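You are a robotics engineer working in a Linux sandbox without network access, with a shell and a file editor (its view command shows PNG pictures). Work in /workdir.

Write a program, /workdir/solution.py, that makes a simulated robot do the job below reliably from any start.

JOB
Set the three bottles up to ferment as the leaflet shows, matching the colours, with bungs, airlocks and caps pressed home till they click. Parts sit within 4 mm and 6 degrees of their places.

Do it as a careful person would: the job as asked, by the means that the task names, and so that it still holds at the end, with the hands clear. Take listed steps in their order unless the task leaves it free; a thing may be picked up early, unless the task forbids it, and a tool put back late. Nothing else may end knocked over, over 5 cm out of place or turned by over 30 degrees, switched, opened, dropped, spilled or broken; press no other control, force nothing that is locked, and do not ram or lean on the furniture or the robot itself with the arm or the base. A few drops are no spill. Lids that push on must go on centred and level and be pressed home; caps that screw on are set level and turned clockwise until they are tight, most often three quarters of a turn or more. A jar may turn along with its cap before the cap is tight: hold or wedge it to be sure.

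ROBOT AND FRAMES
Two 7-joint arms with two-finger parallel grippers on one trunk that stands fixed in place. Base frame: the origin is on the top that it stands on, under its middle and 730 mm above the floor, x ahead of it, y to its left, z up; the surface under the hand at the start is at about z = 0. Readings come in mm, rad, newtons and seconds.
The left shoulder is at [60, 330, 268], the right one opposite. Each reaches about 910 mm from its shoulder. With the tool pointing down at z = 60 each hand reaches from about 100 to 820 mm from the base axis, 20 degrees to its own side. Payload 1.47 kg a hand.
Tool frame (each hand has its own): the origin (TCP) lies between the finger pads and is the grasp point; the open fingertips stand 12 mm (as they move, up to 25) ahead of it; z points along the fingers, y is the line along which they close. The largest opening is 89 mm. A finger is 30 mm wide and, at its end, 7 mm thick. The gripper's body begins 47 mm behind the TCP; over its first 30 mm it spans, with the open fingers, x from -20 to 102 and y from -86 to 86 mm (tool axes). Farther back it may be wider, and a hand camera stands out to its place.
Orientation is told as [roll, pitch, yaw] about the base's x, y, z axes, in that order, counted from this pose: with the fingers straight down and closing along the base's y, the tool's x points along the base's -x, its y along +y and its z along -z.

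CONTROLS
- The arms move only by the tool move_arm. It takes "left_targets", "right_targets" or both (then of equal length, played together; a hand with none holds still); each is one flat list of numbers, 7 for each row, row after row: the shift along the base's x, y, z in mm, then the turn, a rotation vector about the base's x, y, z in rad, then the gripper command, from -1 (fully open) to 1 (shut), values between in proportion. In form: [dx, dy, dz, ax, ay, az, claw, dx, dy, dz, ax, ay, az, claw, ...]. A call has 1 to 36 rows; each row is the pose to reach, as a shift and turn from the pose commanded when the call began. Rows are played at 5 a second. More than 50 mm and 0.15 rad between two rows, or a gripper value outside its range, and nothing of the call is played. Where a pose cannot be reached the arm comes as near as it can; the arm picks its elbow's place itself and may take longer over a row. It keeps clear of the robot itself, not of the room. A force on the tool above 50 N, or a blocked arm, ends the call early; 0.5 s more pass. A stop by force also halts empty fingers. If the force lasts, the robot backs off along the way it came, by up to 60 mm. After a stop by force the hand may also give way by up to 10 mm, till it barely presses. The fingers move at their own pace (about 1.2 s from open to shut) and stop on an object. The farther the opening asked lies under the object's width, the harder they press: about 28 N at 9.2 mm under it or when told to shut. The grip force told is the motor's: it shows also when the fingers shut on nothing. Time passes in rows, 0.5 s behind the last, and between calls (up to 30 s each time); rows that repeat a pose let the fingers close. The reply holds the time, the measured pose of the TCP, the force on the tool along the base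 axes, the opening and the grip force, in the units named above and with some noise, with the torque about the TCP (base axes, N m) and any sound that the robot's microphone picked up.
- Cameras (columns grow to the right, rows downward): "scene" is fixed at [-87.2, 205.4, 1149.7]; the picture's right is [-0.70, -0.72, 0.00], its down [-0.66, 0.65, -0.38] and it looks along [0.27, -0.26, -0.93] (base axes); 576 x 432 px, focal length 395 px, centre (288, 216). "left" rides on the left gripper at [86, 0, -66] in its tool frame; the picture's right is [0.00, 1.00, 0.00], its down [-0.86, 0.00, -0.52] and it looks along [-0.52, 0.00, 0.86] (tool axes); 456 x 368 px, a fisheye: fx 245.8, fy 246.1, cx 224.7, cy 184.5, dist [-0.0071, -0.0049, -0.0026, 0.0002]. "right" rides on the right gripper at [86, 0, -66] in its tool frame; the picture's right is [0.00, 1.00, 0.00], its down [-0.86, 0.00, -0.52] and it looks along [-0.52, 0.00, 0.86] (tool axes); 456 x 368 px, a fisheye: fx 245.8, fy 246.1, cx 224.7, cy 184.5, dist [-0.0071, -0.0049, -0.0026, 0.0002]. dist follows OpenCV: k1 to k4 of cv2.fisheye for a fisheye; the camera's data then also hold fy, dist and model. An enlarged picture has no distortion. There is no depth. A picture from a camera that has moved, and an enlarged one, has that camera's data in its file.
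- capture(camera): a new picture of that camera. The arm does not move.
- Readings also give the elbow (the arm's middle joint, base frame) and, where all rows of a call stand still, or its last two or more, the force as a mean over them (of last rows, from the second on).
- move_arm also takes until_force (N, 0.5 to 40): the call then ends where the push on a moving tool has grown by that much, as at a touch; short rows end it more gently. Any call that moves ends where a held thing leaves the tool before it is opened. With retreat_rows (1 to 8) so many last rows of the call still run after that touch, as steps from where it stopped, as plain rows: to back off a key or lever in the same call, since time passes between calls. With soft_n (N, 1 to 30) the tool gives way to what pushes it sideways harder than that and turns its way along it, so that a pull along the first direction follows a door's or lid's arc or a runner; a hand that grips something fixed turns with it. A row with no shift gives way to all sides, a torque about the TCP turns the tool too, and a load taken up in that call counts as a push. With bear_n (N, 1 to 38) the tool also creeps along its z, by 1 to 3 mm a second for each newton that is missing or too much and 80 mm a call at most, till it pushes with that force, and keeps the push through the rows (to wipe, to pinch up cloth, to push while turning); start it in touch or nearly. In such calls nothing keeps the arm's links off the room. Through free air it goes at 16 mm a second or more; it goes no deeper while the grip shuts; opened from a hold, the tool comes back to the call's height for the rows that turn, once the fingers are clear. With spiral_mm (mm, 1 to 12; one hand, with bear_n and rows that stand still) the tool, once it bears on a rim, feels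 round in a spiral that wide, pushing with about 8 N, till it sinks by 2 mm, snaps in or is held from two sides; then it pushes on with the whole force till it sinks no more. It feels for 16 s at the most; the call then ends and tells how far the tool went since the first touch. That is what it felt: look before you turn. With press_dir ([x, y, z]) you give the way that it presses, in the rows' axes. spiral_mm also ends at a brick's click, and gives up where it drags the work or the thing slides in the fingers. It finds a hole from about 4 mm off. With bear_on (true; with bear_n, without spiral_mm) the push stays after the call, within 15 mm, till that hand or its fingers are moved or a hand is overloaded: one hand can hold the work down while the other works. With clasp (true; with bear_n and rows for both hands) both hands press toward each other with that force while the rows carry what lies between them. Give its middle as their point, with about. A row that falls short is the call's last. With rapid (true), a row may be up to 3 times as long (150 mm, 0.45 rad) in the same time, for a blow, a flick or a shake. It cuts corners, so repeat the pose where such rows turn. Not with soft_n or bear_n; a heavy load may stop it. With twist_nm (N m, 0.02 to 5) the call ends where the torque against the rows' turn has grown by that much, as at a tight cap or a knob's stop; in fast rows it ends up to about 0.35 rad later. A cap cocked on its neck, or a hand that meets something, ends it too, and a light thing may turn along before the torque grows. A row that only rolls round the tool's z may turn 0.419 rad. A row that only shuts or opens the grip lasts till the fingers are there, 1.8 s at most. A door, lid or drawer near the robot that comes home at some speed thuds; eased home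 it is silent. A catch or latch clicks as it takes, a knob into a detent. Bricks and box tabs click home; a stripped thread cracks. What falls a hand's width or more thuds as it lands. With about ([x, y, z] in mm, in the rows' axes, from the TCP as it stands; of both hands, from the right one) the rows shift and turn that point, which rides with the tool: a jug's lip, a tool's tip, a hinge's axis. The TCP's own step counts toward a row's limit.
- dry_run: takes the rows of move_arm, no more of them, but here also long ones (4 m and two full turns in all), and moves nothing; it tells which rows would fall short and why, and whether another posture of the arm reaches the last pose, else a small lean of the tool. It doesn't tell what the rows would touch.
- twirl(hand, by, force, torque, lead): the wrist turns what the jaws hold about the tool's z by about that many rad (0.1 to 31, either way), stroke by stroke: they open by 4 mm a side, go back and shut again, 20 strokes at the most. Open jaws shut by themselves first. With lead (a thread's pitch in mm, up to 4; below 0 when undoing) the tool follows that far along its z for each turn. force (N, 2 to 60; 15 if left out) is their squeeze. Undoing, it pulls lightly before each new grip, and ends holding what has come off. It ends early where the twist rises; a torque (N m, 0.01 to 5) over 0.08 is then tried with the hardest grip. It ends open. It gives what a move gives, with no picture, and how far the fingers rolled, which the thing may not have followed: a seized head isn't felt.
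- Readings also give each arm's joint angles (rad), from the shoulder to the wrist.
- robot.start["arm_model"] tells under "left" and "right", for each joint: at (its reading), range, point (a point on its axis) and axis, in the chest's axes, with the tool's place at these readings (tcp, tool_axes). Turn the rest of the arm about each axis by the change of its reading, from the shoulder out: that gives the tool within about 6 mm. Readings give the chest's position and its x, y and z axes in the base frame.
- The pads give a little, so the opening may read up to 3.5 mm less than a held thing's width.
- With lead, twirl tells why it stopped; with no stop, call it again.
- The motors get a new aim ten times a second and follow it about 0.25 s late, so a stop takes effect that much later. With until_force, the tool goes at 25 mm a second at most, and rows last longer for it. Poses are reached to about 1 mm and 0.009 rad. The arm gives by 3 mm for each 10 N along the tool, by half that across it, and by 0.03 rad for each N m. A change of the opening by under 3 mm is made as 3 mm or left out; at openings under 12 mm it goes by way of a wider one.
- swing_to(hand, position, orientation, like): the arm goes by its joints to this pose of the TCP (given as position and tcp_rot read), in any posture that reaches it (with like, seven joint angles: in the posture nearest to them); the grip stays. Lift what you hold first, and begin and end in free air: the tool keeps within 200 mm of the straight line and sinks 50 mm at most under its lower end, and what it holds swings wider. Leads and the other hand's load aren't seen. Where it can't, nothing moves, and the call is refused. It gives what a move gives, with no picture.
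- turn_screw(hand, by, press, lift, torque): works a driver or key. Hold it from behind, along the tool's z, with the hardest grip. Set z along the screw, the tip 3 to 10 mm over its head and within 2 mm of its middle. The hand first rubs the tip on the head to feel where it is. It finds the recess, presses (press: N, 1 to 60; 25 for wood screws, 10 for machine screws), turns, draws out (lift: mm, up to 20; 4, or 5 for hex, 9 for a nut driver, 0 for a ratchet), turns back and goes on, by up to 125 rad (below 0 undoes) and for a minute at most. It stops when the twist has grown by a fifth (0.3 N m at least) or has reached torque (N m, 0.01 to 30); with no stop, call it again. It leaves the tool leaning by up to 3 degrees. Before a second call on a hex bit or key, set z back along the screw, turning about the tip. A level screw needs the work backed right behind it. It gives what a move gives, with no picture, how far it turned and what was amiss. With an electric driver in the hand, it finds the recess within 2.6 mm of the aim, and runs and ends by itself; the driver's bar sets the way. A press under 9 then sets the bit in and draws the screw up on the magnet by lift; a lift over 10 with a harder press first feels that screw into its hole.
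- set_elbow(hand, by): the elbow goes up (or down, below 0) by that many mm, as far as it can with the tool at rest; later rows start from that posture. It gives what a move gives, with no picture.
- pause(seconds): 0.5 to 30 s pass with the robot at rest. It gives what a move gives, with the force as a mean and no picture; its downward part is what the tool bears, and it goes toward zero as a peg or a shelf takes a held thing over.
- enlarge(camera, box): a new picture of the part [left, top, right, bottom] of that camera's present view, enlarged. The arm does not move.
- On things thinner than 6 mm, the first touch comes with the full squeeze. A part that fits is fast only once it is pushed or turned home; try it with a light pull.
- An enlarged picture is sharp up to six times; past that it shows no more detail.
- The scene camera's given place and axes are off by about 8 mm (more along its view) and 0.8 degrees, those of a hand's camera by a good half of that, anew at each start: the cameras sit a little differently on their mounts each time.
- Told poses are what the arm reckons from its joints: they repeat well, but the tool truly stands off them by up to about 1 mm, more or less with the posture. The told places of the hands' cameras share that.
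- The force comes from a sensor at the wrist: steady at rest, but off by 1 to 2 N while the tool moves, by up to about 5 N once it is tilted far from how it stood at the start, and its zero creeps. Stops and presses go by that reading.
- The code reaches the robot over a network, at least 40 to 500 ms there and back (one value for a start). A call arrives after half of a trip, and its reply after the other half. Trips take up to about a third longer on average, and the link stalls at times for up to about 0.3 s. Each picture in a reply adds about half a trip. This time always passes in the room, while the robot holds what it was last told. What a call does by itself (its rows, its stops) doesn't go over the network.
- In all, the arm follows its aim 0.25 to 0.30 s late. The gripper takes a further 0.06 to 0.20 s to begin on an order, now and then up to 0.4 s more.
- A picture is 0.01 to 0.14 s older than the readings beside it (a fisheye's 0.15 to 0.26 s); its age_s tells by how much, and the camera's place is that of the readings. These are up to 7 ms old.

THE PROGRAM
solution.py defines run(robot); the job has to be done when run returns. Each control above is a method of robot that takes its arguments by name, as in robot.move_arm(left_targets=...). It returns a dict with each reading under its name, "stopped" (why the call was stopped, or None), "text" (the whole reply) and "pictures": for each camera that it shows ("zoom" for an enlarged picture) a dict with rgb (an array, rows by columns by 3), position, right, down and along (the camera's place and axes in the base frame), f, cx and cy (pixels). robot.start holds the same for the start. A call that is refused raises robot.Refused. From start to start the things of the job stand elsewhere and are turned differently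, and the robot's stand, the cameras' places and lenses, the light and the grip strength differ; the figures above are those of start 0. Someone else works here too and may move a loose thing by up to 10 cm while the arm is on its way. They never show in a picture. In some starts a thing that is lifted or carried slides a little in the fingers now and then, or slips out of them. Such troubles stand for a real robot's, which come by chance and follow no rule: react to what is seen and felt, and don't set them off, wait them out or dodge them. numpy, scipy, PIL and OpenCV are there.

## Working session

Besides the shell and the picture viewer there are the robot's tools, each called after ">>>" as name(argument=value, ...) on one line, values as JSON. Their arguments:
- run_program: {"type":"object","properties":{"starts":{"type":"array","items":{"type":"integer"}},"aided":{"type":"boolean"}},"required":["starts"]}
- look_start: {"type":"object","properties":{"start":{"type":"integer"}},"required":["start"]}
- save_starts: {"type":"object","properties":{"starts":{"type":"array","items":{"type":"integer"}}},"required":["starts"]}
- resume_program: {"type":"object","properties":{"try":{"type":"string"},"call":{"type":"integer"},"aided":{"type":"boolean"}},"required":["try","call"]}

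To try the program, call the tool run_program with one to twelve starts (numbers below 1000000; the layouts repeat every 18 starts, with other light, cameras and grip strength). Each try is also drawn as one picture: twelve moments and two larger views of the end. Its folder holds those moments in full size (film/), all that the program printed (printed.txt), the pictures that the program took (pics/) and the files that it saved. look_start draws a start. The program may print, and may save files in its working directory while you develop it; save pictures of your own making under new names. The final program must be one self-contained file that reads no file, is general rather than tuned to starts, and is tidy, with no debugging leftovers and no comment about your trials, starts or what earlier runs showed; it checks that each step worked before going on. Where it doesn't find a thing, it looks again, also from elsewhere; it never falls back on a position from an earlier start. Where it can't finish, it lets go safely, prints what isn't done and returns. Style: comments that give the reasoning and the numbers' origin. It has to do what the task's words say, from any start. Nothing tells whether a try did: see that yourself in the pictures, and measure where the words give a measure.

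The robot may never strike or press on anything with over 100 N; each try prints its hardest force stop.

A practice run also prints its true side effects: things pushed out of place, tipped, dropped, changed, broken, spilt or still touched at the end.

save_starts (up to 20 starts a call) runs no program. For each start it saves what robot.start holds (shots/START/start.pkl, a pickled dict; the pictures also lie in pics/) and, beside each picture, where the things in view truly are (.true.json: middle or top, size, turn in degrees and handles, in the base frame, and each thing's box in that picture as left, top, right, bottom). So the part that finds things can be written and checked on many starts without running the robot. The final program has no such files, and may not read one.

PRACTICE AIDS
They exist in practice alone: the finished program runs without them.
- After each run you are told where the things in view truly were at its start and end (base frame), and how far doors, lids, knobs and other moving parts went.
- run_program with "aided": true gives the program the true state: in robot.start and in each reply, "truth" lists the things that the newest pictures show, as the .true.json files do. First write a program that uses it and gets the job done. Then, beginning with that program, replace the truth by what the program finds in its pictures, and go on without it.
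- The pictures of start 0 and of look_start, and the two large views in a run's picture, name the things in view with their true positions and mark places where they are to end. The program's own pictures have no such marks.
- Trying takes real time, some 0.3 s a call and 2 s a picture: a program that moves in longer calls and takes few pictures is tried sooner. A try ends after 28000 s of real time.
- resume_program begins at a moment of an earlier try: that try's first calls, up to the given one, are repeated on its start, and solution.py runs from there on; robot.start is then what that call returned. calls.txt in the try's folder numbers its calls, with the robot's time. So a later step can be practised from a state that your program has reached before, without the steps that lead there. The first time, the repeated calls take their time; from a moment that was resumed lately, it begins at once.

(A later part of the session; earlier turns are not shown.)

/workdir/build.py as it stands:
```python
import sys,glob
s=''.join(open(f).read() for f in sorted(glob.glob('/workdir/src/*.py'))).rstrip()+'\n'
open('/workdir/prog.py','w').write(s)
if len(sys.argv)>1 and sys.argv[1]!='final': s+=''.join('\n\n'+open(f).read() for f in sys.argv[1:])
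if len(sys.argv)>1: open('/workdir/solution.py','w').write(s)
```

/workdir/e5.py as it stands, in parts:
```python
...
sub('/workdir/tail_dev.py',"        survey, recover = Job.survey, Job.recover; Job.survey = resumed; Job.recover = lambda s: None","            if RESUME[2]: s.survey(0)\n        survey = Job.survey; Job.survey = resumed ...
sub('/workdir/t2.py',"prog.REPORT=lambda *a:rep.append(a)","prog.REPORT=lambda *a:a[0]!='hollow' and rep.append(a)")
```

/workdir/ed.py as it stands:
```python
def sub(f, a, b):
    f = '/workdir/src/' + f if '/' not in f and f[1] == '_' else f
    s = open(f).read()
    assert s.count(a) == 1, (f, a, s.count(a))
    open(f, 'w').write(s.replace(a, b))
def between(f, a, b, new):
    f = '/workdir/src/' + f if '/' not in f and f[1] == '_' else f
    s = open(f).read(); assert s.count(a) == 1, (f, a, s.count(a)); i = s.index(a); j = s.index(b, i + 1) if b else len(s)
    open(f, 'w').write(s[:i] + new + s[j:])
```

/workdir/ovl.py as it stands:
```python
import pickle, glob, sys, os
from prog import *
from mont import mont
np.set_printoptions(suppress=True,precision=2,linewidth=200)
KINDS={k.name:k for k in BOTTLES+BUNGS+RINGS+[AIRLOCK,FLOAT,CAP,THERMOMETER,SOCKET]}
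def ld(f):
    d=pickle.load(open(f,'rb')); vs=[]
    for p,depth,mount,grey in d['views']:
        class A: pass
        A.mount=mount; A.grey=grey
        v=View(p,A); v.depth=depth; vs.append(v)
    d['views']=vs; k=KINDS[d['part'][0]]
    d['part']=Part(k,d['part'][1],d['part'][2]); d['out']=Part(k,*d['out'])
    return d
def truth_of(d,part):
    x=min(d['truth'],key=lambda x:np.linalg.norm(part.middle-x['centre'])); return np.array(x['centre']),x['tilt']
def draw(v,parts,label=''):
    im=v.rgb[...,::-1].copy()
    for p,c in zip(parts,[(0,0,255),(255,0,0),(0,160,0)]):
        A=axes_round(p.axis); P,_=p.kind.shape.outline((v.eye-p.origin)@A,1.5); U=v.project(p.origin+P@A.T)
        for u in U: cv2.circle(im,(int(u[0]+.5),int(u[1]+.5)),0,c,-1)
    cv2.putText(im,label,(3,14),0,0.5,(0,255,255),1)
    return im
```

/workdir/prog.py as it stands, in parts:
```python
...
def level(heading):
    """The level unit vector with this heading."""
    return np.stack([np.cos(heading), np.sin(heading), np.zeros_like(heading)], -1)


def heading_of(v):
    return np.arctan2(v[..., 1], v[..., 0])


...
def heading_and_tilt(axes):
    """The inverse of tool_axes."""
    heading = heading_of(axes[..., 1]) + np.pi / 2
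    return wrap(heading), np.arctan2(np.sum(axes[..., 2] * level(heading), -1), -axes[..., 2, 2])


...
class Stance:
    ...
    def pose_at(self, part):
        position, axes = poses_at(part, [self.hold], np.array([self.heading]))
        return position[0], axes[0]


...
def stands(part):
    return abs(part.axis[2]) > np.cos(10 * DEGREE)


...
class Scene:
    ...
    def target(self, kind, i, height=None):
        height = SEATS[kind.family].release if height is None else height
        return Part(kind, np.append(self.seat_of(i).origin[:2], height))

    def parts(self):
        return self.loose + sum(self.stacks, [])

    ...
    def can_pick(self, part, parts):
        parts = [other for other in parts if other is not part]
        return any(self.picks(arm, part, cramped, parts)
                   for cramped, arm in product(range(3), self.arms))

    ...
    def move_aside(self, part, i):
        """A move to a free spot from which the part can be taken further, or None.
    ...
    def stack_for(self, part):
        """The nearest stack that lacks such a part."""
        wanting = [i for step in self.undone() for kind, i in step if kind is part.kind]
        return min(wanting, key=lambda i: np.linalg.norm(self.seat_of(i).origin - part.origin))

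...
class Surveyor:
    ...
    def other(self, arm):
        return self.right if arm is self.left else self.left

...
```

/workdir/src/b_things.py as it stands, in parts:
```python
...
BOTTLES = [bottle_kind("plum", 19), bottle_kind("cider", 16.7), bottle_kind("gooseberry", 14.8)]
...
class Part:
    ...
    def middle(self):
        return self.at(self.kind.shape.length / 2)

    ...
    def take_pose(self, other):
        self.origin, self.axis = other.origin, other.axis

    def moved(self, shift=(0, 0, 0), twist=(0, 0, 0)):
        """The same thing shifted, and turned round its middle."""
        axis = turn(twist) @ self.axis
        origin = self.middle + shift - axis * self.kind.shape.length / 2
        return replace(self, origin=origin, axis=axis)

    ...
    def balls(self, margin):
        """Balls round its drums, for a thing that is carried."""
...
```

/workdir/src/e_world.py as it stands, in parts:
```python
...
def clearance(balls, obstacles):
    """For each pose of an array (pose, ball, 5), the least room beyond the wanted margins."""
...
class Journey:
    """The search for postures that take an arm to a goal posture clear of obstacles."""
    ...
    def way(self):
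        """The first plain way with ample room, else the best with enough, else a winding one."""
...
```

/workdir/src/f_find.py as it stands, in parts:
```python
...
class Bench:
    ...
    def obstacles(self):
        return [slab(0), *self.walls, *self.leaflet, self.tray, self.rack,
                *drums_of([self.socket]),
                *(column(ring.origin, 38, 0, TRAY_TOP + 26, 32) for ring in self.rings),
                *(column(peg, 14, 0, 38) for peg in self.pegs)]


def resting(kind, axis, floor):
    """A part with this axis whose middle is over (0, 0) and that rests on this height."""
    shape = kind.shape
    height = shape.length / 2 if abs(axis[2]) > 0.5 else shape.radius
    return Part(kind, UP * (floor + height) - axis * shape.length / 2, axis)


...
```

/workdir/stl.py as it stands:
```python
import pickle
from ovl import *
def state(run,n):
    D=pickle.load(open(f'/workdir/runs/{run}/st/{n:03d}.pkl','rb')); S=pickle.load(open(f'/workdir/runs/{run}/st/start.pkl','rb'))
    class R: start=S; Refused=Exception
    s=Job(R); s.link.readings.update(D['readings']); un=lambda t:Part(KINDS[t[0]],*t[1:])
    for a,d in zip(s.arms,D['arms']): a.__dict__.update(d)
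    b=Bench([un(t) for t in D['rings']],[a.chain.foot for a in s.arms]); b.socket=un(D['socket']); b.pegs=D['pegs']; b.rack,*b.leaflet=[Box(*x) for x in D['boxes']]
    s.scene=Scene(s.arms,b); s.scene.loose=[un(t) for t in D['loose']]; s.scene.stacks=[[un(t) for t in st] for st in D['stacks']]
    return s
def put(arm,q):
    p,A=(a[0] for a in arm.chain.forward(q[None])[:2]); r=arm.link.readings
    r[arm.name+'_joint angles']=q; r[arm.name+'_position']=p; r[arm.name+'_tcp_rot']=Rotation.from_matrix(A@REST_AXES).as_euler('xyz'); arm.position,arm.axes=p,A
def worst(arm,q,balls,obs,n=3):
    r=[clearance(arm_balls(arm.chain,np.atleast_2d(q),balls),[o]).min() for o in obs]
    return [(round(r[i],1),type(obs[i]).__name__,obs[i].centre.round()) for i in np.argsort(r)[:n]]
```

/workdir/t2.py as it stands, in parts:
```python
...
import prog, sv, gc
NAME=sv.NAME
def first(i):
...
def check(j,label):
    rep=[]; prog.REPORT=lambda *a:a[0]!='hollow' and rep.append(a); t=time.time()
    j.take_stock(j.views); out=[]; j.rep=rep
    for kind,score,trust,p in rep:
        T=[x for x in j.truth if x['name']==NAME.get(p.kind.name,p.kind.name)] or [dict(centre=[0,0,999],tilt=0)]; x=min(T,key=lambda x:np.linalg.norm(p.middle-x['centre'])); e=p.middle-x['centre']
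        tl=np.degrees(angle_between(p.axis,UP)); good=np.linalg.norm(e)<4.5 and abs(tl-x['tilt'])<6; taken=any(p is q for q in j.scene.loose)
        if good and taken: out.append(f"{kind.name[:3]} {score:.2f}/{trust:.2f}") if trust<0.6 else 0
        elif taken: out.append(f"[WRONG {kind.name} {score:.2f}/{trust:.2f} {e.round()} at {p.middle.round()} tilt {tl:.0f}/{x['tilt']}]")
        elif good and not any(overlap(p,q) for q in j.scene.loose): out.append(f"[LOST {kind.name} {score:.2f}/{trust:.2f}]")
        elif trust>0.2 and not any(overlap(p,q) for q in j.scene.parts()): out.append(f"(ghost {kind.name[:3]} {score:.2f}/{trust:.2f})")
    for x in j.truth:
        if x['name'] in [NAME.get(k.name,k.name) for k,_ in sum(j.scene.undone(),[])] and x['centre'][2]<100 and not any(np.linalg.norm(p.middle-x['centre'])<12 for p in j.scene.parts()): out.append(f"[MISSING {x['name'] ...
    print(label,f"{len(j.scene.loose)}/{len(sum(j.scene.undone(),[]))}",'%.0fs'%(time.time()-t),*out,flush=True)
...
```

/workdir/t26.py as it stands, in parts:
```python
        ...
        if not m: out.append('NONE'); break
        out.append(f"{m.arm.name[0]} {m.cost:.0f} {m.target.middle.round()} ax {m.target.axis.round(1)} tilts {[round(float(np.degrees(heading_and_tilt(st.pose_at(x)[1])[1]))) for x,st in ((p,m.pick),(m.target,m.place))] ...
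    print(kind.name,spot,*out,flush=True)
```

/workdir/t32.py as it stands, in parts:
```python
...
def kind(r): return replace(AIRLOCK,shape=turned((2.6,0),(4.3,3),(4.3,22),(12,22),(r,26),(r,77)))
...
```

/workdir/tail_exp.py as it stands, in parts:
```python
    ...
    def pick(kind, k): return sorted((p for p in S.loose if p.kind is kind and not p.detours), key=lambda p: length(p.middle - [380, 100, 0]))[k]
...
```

```bash
cd /workdir; nproc; python3 - <<'E'
from ed import *
sub('/workdir/t2.py',"rep=[]; prog.REPORT=lambda *a:a[0]!='hollow' and rep.append(a); t=time.time()","""rep=[]; t=time.time()
    def rr(*a):
        p,s=RECOGNISE(*a); rep.append((p.kind,0,s,p)); return p,s
    prog.recognise=rr""")
sub('/workdir/t2.py',"NAME=sv.NAME","NAME=sv.NAME; RECOGNISE=prog.recognise")
E
cat > t37.py <<'E'
from stl import *
import time
run,n=sys.argv[1].split(':'); rng=np.random.default_rng(int(sys.argv[2]))
for k in range(int(sys.argv[3])):
    j=state(run,int(n)); S=j.scene
    p=[p for p in S.loose if p.kind in BOTTLES][k%3%sum(p.kind in BOTTLES for p in S.loose)]
    for _ in range(200):
        q=resting(p.kind,level(rng.uniform(0,6.28)),0).moved(p.middle*[1,1,0]+level(rng.uniform(0,6.28))*rng.uniform(40,130))
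        if clearance(q.balls(0)[None],S.obstacles(j.left,[o for o in S.loose if o is not p])[1:])[0]>0: break
    p.take_pose(q); S.memo={}; t=time.time(); txt=f"{p.kind.name[:4]} {p.middle[:2].round()} h{np.degrees(heading_of(p.axis)):.0f}"
    for step in range(3):
        m=S.move_aside(p,S.stack_for(p))
        if not m: txt+=f' NONE pick={S.can_pick(p,S.parts())}'; break
        txt+=f" | {m.arm.name[0]} {m.cost:.0f} {m.target.middle[:2].round()} up {m.target.axis[2]:.0f} c{m.pick.hold.contact} tilts {[round(float(np.degrees(heading_and_tilt(st.pose_at(x)[1])[1]))) for x,st in ((p,m.pick),(m.target,m.place))]}"
        put(m.arm,m.pick.posture); put(j.other(m.arm),j.other(m.arm).parked); m.arm.load=m.pick.hold.part; m.arm.asked_opening=53; m.arm.link.readings[m.arm.name+'_width']=62
        w=Journey(m.arm,m.place.posture,j.obstacles(m.arm,p)).way(); txt+=f" way {w and len(w)}"; m.arm.load=None
        p.take_pose(m.target); p.detours+=1
        if stands(p): break
    print(txt,f'{time.time()-t:.0f}s',flush=True)
E
(OMP_NUM_THREADS=1 python3 t37.py 028_start338:108 0 12 > o1.txt 2>&1 &) ; OMP_NUM_THREADS=1 timeout 550 python3 t37.py 028_start332:126 1 12 | cut -c1-200; cat o1.txt | cut -c1-200
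```

```text
2
plum [224. 183.] h-176 | r 3 [220. 130.] up 0 c62 tilts [0, 0] way 1 | r 9 [220. 105.] up 1 c62 tilts [-30, 60] way 1 18s
cide [250. 353.] h163 | l 5 [195.  80.] up 0 c62 tilts [-15, -15] way 2 | r 10 [170.  55.] up 1 c52 tilts [-30, 60] way 1 19s
goos [400. 363.] h73 | l 9 [395. 230.] up 1 c62 tilts [-30, 60] way 1 1s
plum [159. 112.] h-14 | r 8 [220. 105.] up 1 c62 tilts [-30, 60] way 1 1s
cide [267. 404.] h100 | l 11 [295. 205.] up 1 c72 tilts [30, -60] way 1 2s
goos [480. 320.] h-174 | l 10 [545. 155.] up 1 c72 tilts [30, -60] way 1 2s
plum [ 81. 119.] h-81 | r 3 [220. 105.] up 0 c62 tilts [0, 0] way 3 | r 9 [220. 105.] up 1 c62 tilts [-30, 60] way 1 21s
cide [192. 411.] h-147 | l 6 [195.  80.] up 0 c62 tilts [-15, -15] way 2 | r 10 [170.  55.] up 1 c52 tilts [-30, 60] way 1 19s
goos [301. 249.] h-177 | r 2 [170.  55.] up 0 c62 tilts [0, 0] way 1 | r 9 [170.  55.] up 1 c62 tilts [-30, 60] way 1 19s
plum [216. 107.] h53 | r 8 [220. 105.] up 1 c62 tilts [-30, 60] way 1 1s
cide [240. 401.] h-77 | l 11 [295. 205.] up 1 c72 tilts [45, -45] way 2 1s
goos [510. 313.] h69 | l 8 [545. 155.] up 1 c62 tilts [-30, 60] way 1 1s
plum [406. 511.] h-131 | l 9 [470. 280.] up 1 c62 tilts [-30, 60] way 1 1s
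cide [179. 230.] h-142 | l 14 [220. 105.] up 1 c72 tilts [52, -38] way 2 3s
goos [549. 129.] h-24 | l 9 [570.  80.] up 1 c52 tilts [-30, 60] way 1 2s
plum [515. 489.] h-51 | l 9 [470. 280.] up 1 c62 tilts [-30, 60] way 1 1s
cide [248. 251.] h63 | l 11 [220. 130.] up 1 c72 tilts [45, -45] way 1 1s
goos [495. 186.] h108 | l 9 [570.  80.] up 1 c62 tilts [-30, 60] way 1 1s
plum [315. 554.] h-139 | l 3 [320. 430.] up 0 c62 tilts [0, 0] way 1 | l 11 [470. 280.] up 1 c62 tilts [-30, 60] way 1 13s
cide [151. 228.] h-7 | l 11 [220. 105.] up 1 c72 tilts [30, -60] way 1 1s
goos [493. 200.] h-112 | r 10 [570.  80.] up 1 c62 tilts [-30, 60] way 1 1s
plum [345. 457.] h-100 | l 10 [470. 280.] up 1 c62 tilts [-30, 60] way 1 1s
cide [204. 413.] h-40 | l 11 [220. 155.] up 1 c72 tilts [30, -60] way 2 1s
goos [587.  70.] h30 | l 3 [570.  80.] up 0 c62 tilts [0, 0] way 1 | l 8 [570.  80.] up 1 c62 tilts [-30, 60] way 1 16s
```

```bash
cd /workdir; sed -i "s/^RESUMES = .*/RESUMES = [('028_start338', 209, True), ('028_start332', 187, True)]/" tail_dev.py; python3 build.py tail_dev.py; sed -n '208,211p' runs/028_start338/calls.txt | cut -c1-120
```

```text
208 259.4 s move_arm
209 259.5 s capture
210 283.4 s swing_to
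211 285.2 s swing_to
```

>>> resume_program(try="028_start338", call=209, aided=true)

```text
start 338: the program ran to its end; ended at 1139 s after 554 calls; force stops 0; side effects: none; picture: runs/029_start338/film.png
truly, at the start (base frame, mm): plum wine bottle middle [411.0, 467.0, 75.0], turned 20.0 degrees; airlock float middle [139.0, -100.0, 24.0], turned -6.0 degrees; cider bottle middle [191.0, 318.0, 75.0], turned -64.0 degrees; airlock float middle [489.0, -7.0, 24.0], turned 48.0 degrees; gooseberry wine bottle middle [532.0, 167.0, 75.0], turned -36.0 degrees; airlock float middle [478.0, -52.0, 24.0], turned 17.0 degrees; thermometer middle [358.0, -424.0, 84.0], turned -87.0 degrees; purple bung middle [365.0, 323.0, 15.0], turned -113.0 degrees; airlock middle [293.0, -343.0, 16.0], turned 158.0 degrees; dust cap middle [450.0, -260.0, 8.0], turned -79.0 degrees; yellow bung middle [107.0, -55.0, 15.0], turned 177.0 degrees; airlock middle [254.0, -218.0, 16.0], turned -111.0 degrees; dust cap middle [186.0, -331.0, 8.0], turned 173.0 degrees; green bung middle [312.0, 222.0, 15.0], turned 83.0 degrees; airlock middle [308.0, -104.0, 19.0], turned -91.0 degrees; dust cap middle [475.0, -335.0, 8.0], turned 66.0 degrees
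truly, at the end (base frame, mm): plum wine bottle middle [390.0, 105.0, 93.0], turned 19.0 degrees; airlock float middle [390.0, 105.0, 213.0], turned -12.0 degrees; cider bottle middle [390.0, 0.0, 93.0], turned -23.0 degrees; airlock float middle [391.0, -105.0, 213.0], turned 4.0 degrees; gooseberry wine bottle middle [391.0, -105.0, 93.0], turned -37.0 degrees; airlock float middle [388.0, -1.0, 213.0], turned -44.0 degrees; thermometer middle [390.0, -170.0, 90.0], turned -118.0 degrees; purple bung middle [390.0, 105.0, 169.0], turned -113.0 degrees; airlock middle [390.0, 105.0, 201.0], turned 172.0 degrees; dust cap middle [391.0, -105.0, 238.0], turned -82.0 degrees; yellow bung middle [390.0, 0.0, 169.0], turned -137.0 degrees; airlock middle [391.0, -105.0, 201.0], turned -12.0 degrees; dust cap middle [390.0, 105.0, 238.0], turned -157.0 degrees; green bung middle [391.0, -105.0, 169.0], turned 83.0 degrees; airlock middle [390.0, 0.0, 201.0], turned -34.0 degrees; dust cap middle [390.0, 0.0, 238.0], turned 126.0 degrees
taking the cider bottle aside
taking the cider bottle to the yellow ring
taking the green bung to the green ring
taking the purple bung to the purple ring
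taking the yellow bung to the yellow ring
taking the airlock to the green ring
taking the airlock to the yellow ring
taking the airlock aside
taking the airlock to the purple ring
taking the float to the purple ring
taking the float to the green ring
taking the float to the yellow ring
taking the cap to the yellow ring
taking the cap to the green ring
stopped in row 5 (right hand): the held thing left the tool
taking the cap to the green ring
taking the cap to the purple ring
taking the thermometer to the socket
done
```

```bash
cd /workdir; awk '/next_move/{c++} c==1' runs/029_start338/log.txt | grep -v " move \[0. 0. 0.\] rot 0.0 uf=None.*g=0\|FIT review" | cut -c1-185 | head -40
```

```text
[258] == next_move 5s left cider bottle [213.2 416.3  30.5] -> None [220. 155.  75.] cost 10.9 head/tilt [array([-102.,   30.]), array([-60., -60.])] contact 72 hc 1.0
[260] R swing to [ 355.4 -277.9  425.1] t=342.7 at [ 355.1 -278.8  425. ] w=88.8 g=0.0 F=[-0.2, -0.1, 0.0]  
[261] R swing to [ 264.6 -473.3  480. ] t=344.6 at [ 264.  -473.6  480.5] w=88.8 g=0.0 F=[0.0, -0.2, -0.1]  
[262] L swing to [213.8 419.  136.5] t=348.5 at [213.6 419.2 136.4] w=70.8 g=0.0 F=[-0.6, -0.8, 0.1]  
[265] L move [ -0.   -0.3 -36.1] rot 0.3 uf=None t=350.9 at [213.4 418.4 100.5] w=70.8 g=0.1 F=[-0.9, -0.8, 0.4]  
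[266]   FIT fetch cider bottle sup 0.89 d=[-0.2  0.3  0.2] dang=0.0 o=[197.5 343.   31.2] tilt=90.0 | vs cider bottle [0.1 1.4 0.2] tilt 90
[266]   FIT fetch cider bottle sup 0.89 d=[-0.2  0.3  0.2] dang=0.4 o=[197.5 343.   32.2] tilt=90.4 | vs cider bottle [0.1 1.4 0.6] tilt 90
[266]   FIT fetch cider bottle sup 0.89 d=[0.  0.  0.2] dang=0.0 o=[197.5 343.   31.2] tilt=90.0 | vs cider bottle [0.1 1.4 0.2] tilt 90
[266]   FIT fetch cider bottle sup 0.89 d=[-0.   0.   0.4] dang=0.4 o=[197.5 343.   32.2] tilt=90.4 | vs cider bottle [0.1 1.4 0.6] tilt 90
[266]   FIT fetch cider bottle sup 0.87 d=[ 0.1 -0.2  0.4] dang=0.0 o=[197.6 342.9  31.4] tilt=90.0 | vs cider bottle [0.1 1.2 0.4] tilt 90
[266]   FIT fetch cider bottle sup 0.86 d=[ 0.1 -0.2  0.7] dang=0.5 o=[197.6 342.8  32.6] tilt=90.5 | vs cider bottle [0.2 1.2 0.9] tilt 90
[267] L move [ -0.1   0.2 -59.1] rot 0.0 uf=6 t=354.3 at [213.4 419.2  41.3] w=70.8 g=0.0 F=[-0.6, -0.9, 0.0]  
[268] L move [0. 0. 0.] rot 0.0 uf=None t=355.6 at [213.3 419.1  41.4] w=62.0 g=24.7 F=[-0.5, -0.6, 0.2]  
[269] L move [ 0.   0.  95.3] rot 0.0 uf=None t=357.5 at [212.8 419.  136.8] w=62.0 g=24.8 F=[-0.4, -0.8, -4.2]  
[270]   FIT measure_load cider bottle sup 0.82 d=[-0.3  0.6 -0.5] dang=0.2 o=[196.  343.5 126.2] tilt=90.0 | vs cider bottle [-0.1  0.8  0.3] tilt 90
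[270]   FIT measure_load cider bottle sup 0.81 d=[-0.3  0.7 -0.6] dang=0.3 o=[196.  343.6 126.4] tilt=90.1 | vs cider bottle [-0.1  0.9  0.2] tilt 90
[270] == fetch 37s True
[271] L swing to [269.3 297.3 185.3] t=360.6 at [269.6 297.1 184.9] w=62.0 g=24.2 F=[0.0, 0.3, -5.0]  
[272] L swing to [224.9 146.4 234. ] t=362.7 at [224.6 145.8 233.8] w=62.0 g=25.1 F=[-0.2, 0.7, -4.7]  
[273] L move [0. 0. 0.] rot 0.0 uf=None t=363.7 at [224.6 146.8 234.3] w=62.0 g=24.7 F=[-0.2, 1.3, -5.1]  
[275]   FIT measure_load cider bottle sup 0.65 d=[0.1 0.1 0.5] dang=0.1 o=[218.8 155.7 157.4] tilt=0.2 | vs cider bottle [ 0.1 -1.2  0.4] tilt 0
[275]   FIT measure_load cider bottle sup 0.73 d=[-2.4  2.6  3.7] dang=2.0 o=[214.  159.6 160.7] tilt=2.2 | vs cider bottle [-2.4  1.3  3.7] tilt 0
[276] L move [   1.2   -0.7 -122.4] rot 0.0 uf=4 t=369.6 at [225.6 146.  111.4] w=62.0 g=25.2 F=[-0.7, 0.7, -4.6]  
[277] L move [  0.2  -0.  -38.5] rot 0.0 uf=4 t=372.4 at [225.9 146.5  77.9] w=62.0 g=25.1 F=[0.0, 0.6, -4.1] STOP stopped in row 10 (left hand): the force on the tool changed by as muc
[279] L move [  0.    0.  156.1] rot 0.0 uf=None t=375.9 at [226.3 145.7 234.1] w=70.8 g=0.1 F=[-0.1, 0.4, -0.3]  
[279] == set_down 13s None
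[279] == put_aside 24s None
```

```bash
cd /workdir; grep -B3 "MISHAP in fetch.*shifted\|MISHAP in insert.*shifted\|MISHAP in put_aside.*shifted" runs/028_start33[67]/log.txt | cut -d/ -f2- | cut -c10-200; grep -B2 "fell short" runs/028_start331/log.txt | cut -c1-200; grep "next_move.* airlock" runs/028_start336/log.txt | cut -c1-190
```

```text
336/log.txt-[245] R move [ 0.   0.  84.6] rot 0.0 uf=None t=316.8 at [301.3 183.8 124.9] w=30.8 g=16.1 F=[-0.2, 0.5, -0.6]  
336/log.txt-[246]   FIT measure_load yellow bung sup 0.28 d=[ 0.  -0.2 -0. ] dang=0.0 o=[306.  183.6  85.4] tilt=0.1 | vs yellow bung [-0.9 -0.4  0.4] tilt 0
336/log.txt-[246]   FIT measure_load yellow bung sup 0.37 d=[ 1.3 -0.1 -1.3] dang=0.9 o=[307.1 183.7  84.1] tilt=1.0 | vs yellow bung [ 0.3 -0.3 -0.9] tilt 0
336/log.txt:[246] MISHAP in fetch the yellow bung has shifted in the fingers

336/log.txt-[316] L move [ 0.   0.  84.9] rot 0.0 uf=None t=426.3 at [301.6 182.4 125.4] w=30.8 g=15.9 F=[-0.1, -0.2, 0.0]  
336/log.txt-[317]   FIT measure_load yellow bung sup 0.15 d=[0.  0.3 0.1] dang=0.0 o=[306.1 183.9  85.2] tilt=0.0 | vs yellow bung [0.1 0.9 0.2] tilt 0
336/log.txt-[317]   FIT measure_load yellow bung sup 0.37 d=[1.  0.2 1.8] dang=1.0 o=[307.3 183.8  86.9] tilt=1.0 | vs yellow bung [1.1 0.8 1.9] tilt 0
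336/log.txt:[317] MISHAP in fetch the yellow bung has shifted in the fingers

337/log.txt-[356] R move [ 0.   0.  97.9] rot 0.0 uf=None t=564.0 at [185.  -98.2 126.3] w=31.9 g=22.7 F=[-1.9, 0.7, -0.4]  
337/log.txt-[357]   FIT measure_load airlock sup 0.05 d=[0. 0. 0.] dang=0.0 o=[258.  -92.8 114. ] tilt=90.0 | vs airlock [ 2.6  0.4 29.9] tilt 49
337/log.txt-[357]   FIT measure_load airlock sup 0.17 d=[ 2.5  0.3 -0.6] dang=1.1 o=[260.5 -92.5 114. ] tilt=91.1 | vs airlock [ 5.1  0.7 29.3] tilt 49
337/log.txt:[357] MISHAP in fetch the airlock has shifted in the fingers
[404]   FIT review airlock sup 0.99 d=[-0.3 -0.4 -1.5] dang=4.6 o=[ 216.6 -391.2   30.3] tilt=91.7 | vs airlock [-0.5 -0.3 -1.8] tilt 90
[405] R move [ -1.9  -0.1 -41.9] rot 4.6 uf=None t=648.2 at [ 200.4 -319.5  129.3] w=40.7 g=0.1 F=[0.2, -0.1, 0.2]  
[405] MISHAP in fetch the right arm fell short of a pose
[398] == next_move 39s right airlock [498.7 -31.   16. ] -> 2 [389.5  95.3 201.5] cost 10.1 head/tilt [array([83., 45.]), array([-30., -45.])] contact 50 hc 1.5
[432] == next_move 15s left airlock [471.7 -89.1  16.3] -> 0 [390.  304.9 201.5] cost 10.9 head/tilt [array([31., 30.]), array([ 60., -60.])] contact 60 hc 0.0
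[490] == next_move 21s right airlock [ 460.4 -102.2   16.6] -> 0 [390.  304.9 201.5] cost 11.5 head/tilt [array([24., 30.]), array([-135.,  -60.])] contact 60 hc 0.0
[522] == next_move 15s left airlock [486.7  54.9  15.9] -> None [570. 255.  16.] cost 5.5 head/tilt [array([-51., -15.]), array([-60., -15.])] contact 50 hc 0.5
[529] == next_move 4s right airlock [471.9  74.3  16.2] -> 1 [388.4 200.  201.5] cost 11.9 head/tilt [array([128.,  30.]), array([-165.,  -60.])] contact 60 hc 0.0
[539] == next_move 16s left airlock [486.8  55.1  16.1] -> None [570. 255.  16.] cost 8.4 head/tilt [array([-52., -15.]), array([-60., -15.])] contact 50 hc 0.5
[549] == next_move 4s left airlock [472.1  74.1  16.1] -> 1 [388.4 200.  201.5] cost 13.8 head/tilt [array([128.,  30.]), array([ 15., -60.])] contact 60 hc 0.0
[556] == next_move 18s left airlock [487.5  54.3  17.8] -> None [570. 255.  16.] cost 8.2 head/tilt [array([128.,  30.]), array([120.,  30.])] contact 50 hc 0.5
[573] == next_move 3s left airlock [569.7 254.5  17. ] -> 1 [388.4 200.  201.5] cost 10.0 head/tilt [array([-60.,  60.]), array([ 30., -30.])] contact 60 hc 1.0
```

```bash
cd /workdir; ls; wc -l src/*.py; cat build.py; cat tail_dev.py; ls runs | tail -30
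```

```text
__pycache__
build.py
cam0.py
col0.py
dl.py
e1.py
e10.py
e2.py
e3.py
e4.py
e5.py
e6.py
e7.py
e8.py
e9.py
ed.py
exp.py
fit0.py
kin0.py
lib0.py
m1.py
mont.py
mounts.pkl
o1.txt
o2.txt
ovl.py
pics
prog.py
runs
shots
show.sh
shw.py
solution.py
src
src_v1
src_v2
start0
stl.py
sup.py
sv.py
t1.py
t10.py
t11.py
t12.py
t13.py
t14.py
t15.py
t16.py
t17.py
t18.py
t19.py
t2.py
t20.py
t21.py
t22.py
t23.py
t24.py
t25.py
t26.py
t27.py
t28.py
t29.py
t3.py
t30.py
t31.py
t32.py
t33.py
t34.py
t35.py
t36.py
t37.py
t4.py
t5.py
t6.py
t7.py
t8.py
t9.py
tail_col.py
tail_dev.py
tail_dry.py
tail_exp.py
tw.py
v
v.png
    99 src/a_base.py
   199 src/b_things.py
   263 src/c_view.py
   288 src/d_arm.py
   222 src/e_world.py
   325 src/f_find.py
   385 src/g_plan.py
   225 src/h_look.py
   361 src/i_job.py
  2367 total
import sys,glob
s=''.join(open(f).read() for f in sorted(glob.glob('/workdir/src/*.py'))).rstrip()+'\n'
open('/workdir/prog.py','w').write(s)
if len(sys.argv)>1 and sys.argv[1]!='final': s+=''.join('\n\n'+open(f).read() for f in sys.argv[1:])
if len(sys.argv)>1: open('/workdir/solution.py','w').write(s)
import pickle, time, sys, traceback, os
np.set_printoptions(suppress=True, precision=1, linewidth=200)
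_run = run
RESUMES = [('028_start338', 209, True), ('028_start332', 187, True)]
def run(robot):
    global fit
    log = open('log.txt', 'w', buffering=1); os.makedirs('ov', exist_ok=True)
    T = dict(n=0, truth=[], t0=time.time(), k=0)
    def L(*a): print(f"[{T['n']}]", *a, file=log)
    call = Link.call
    def c(self, control, **a):
        T['n'] += 1
        try: r = call(self, control, **a)
        except Mishap as e: T['n'] -= 1; L('REFUSED', control, e); raise
        if r.get('truth'): T['truth'] = r['truth']
        if control in ('move_arm', 'swing_to'):
            h = a.get('hand') or ('left' if 'left_targets' in a else 'right')
            what = f"swing to {np.array(a['position'])}" if control == 'swing_to' else f"move {np.array(a[h+'_targets'][-7:-4])} rot {np.degrees(np.linalg.norm(a[h+'_targets'][-4:-1])):.1f} uf={a.get('until_force')}"
            L(h[0].upper(), what, f"t={r['t']} at {np.array(r[h+'_position'])} w={r[h+'_width']} g={r[h+'_grasp_force']} F={r[h+'_wrist_force']}", 'STOP ' + str(r['stopped'])[:110] if r['stopped'] else '', 'HEARD ' + str(r['heard']) if r.get('heard') else '')
        return r
    Link.call = c
    vi = View.__init__
    def v(self, picture, arm, b=None): vi(self, picture, arm, b); self.picture = picture
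    View.__init__ = v
    _fit = fit
    def f(part, views, *a, **k):
        out, sup = _fit(part, views, *a, **k)
        who = sys._getframe(1).f_code.co_name
        if who == 'measure': who = sys._getframe(2).f_code.co_name
        if who == 'confirm': who = sys._getframe(3).f_code.co_name
        if who == 'rated': who = sys._getframe(4).f_code.co_name if len(views) == 1 and k.get('_') is None and sys._getframe(3).f_locals.get('others') is None else ''
        if who in ('fetch', 'measure_load', 'measure_seat', 'review', 'tell_ends') or who.startswith('check'):
            tr = ''
            if T['truth']:
                x = min(T['truth'], key=lambda x: np.linalg.norm(out.middle - x['centre'])); tr = f"| vs {x['name']} {out.middle - x['centre']} tilt {x['tilt']}"
            L('  FIT', who, part.kind.name, f"sup {sup:.2f} d={out.middle - part.middle} dang={np.degrees(angle_between(out.axis, part.axis)):.1f} o={out.origin} tilt={np.degrees(angle_between(out.axis, UP)):.1f}", tr)
            if who != 'review' or sup < 0.55:
                w = views[-1]; T['k'] += 1; im = w.rgb[..., ::-1].copy()
                A = axes_round(out.axis); P, _ = out.kind.shape.outline((w.eye - out.origin) @ A, 1.5); P = out.origin + P @ A.T; U = w.project(P)
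                for u, s in zip(U, w.shows(P, U)): cv2.circle(im, (int(u[0] + .5), int(u[1] + .5)), 0, (255, 255, 0) if s else (0, 0, 255), -1)
                name = f"ov/{T['n']:03d}_{who[-6:]}_{part.kind.family}"
                if os.path.exists(name + '.jpg'): name += '_b'
                cv2.imwrite(name + '.jpg', im)
                pickle.dump(dict(views=[(x.picture, x.depth, x.arm.mount, x.arm.grey) for x in views], part=(part.kind.name, part.origin, part.axis), out=(out.origin, out.axis), a=a, k=k, truth=T['truth']), open(name + '.pkl', 'wb'))
        return out, sup
    fit = f
    def wrap_method(cls, name, show):
        m = getattr(cls, name)
        def g(self, *a, **k):
            t = time.time()
            try: r = m(self, *a, **k)
            except Mishap as e: L('MISHAP in', name, e); raise
            L('==', name, f'{time.time() - t:.0f}s', show(self, a, r)); return r
        setattr(cls, name, g)
    def say(s, a, r):
        m, i = r; t = [np.degrees(heading_and_tilt(st.pose_at(p)[1])).round() for p, st in ((m.part, m.pick), (m.target, m.place))]
        return f"{m.arm.name} {m.part.kind.name} {m.part.middle} -> {i} {m.target.middle} cost {m.cost:.1f} head/tilt {t} contact {m.pick.hold.contact} hc {m.pick.hold.cost}"
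    wrap_method(Scene, 'next_move', say)
    wrap_method(Job, 'survey', lambda s, a, r: ' '.join(f"{p.kind.name}{p.middle}/{np.degrees(angle_between(p.axis, UP)):.0f}" for p in s.scene.loose) + f" mounts {[x.mount * [1, 1, 1, 57.3, 57.3, 57.3] for x in s.arms]}")
    for n in ('fetch', 'insert', 'press', 'put_aside', 'set_down', 'check_placed', 'recover'): wrap_method(Job, n, lambda s, a, r: r)
    global looks_hollow
    _lh = looks_hollow
    def looks_hollow(part, view):
        r = _lh(part, view); L('  HOLLOW', part.kind.name, part.middle, part.axis, r); return r
    ww = Journey.winding_way
    def w2(s, *a):
        t = time.time(); r = ww(s, *a); L('WINDING', f'{time.time() - t:.0f}s', None if r is None else len(r)); return r
    Journey.winding_way = w2
    sw = Job.sweep
    def sweep(s, arm, shift=0):
        views = sw(s, arm, shift)
        if s.scene: pickle.dump(dict(views=[(x.picture, x.robot_balls) for x in views], mount=arm.mount, grey=arm.grey, truth=T['truth']), open(f"st/sweep{T['n']:03d}.pkl", 'wb'))
        return views
    Job.sweep = sweep
    step = Job.step
    def dump(p): return (p.kind.name, p.origin, p.axis, p.vetted, p.detours, p.pressed)
    KINDS = {k.name: k for k in BOTTLES + BUNGS + RINGS + [AIRLOCK, FLOAT, CAP, THERMOMETER, SOCKET]}
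    def undump(t): return Part(KINDS[t[0]], *t[1:])
    def saving_step(s):
        b = s.scene.bench; os.makedirs('st', exist_ok=True)
        pickle.dump(dict(start={k: v for k, v in s.link.robot.start.items()} if T['n'] < 0 else None, loose=[dump(p) for p in s.scene.loose], stacks=[[dump(p) for p in st] for st in s.scene.stacks], rings=[dump(p) for p in b.rings], socket=dump(b.socket),
                         boxes=[(x.centre, x.half, x.axes) for x in [b.rack] + b.leaflet], pegs=b.pegs,
                         arms=[dict(position=a.position, axes=a.axes, asked_opening=a.asked_opening, mount=a.mount, grey=a.grey, way_out=a.way_out) for a in s.arms], readings={k: v for k, v in s.link.readings.items() if k not in ('pictures', 'truth')}), open(f"st/{T['n']:03d}.pkl", 'wb'))
        return step(s)
    Job.step = saving_step
    RESUME = next((r for r in RESUMES if robot.start['t'] > 1 and abs(pickle.load(open(f'/workdir/runs/{r[0]}/st/{r[1]:03d}.pkl', 'rb'))['readings']['t'] - robot.start['t']) < 3), None)
    if RESUME:
        D = pickle.load(open(f'/workdir/runs/{RESUME[0]}/st/{RESUME[1]:03d}.pkl', 'rb')); S = pickle.load(open(f'/workdir/runs/{RESUME[0]}/st/start.pkl', 'rb')); T['n'] = RESUME[1]
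        class Rb:
            start = S
            def __getattr__(self, k): return getattr(robot0, k)
        robot0, robot = robot, Rb()
        def resumed(s, shift):
            Job.survey = survey; s.link.readings.update(D['readings'])
            for a, d in zip(s.arms, D['arms']): a.__dict__.update(d)
            b = Bench([undump(t) for t in D['rings']], [a.chain.foot for a in s.arms]); b.socket = undump(D['socket']); b.pegs = D['pegs']; b.rack, *b.leaflet = [Box(*x) for x in D['boxes']]
            s.scene = Scene(s.arms, b); s.scene.loose = [undump(t) for t in D['loose']]; s.scene.stacks = [[undump(t) for t in st] for st in D['stacks']]
            if RESUME[2]: s.survey(0)
        survey = Job.survey; Job.survey = resumed
    else: S = dict(robot.start)
    os.makedirs('st', exist_ok=True); pickle.dump(S, open('st/start.pkl', 'wb'))
    try: _run(robot)
    except Exception: traceback.print_exc(file=log); raise
    finally: import resource; L('END real', round(time.time() - T['t0']), 'MB', resource.getrusage(0).ru_maxrss // 1024)
021_start300
021_start303
022_start300
023_start300
024_start301
024_start306
024_start309
024_start312
024_start314
025_start313
025_start319
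025_start320
025_start322
025_start323
026_start325
026_start327
026_start329
026_start330
026_start333
027_start334
027_start335
027_start339
027_start344
027_start346
028_start331
028_start332
028_start336
028_start337
028_start338
029_start338
```

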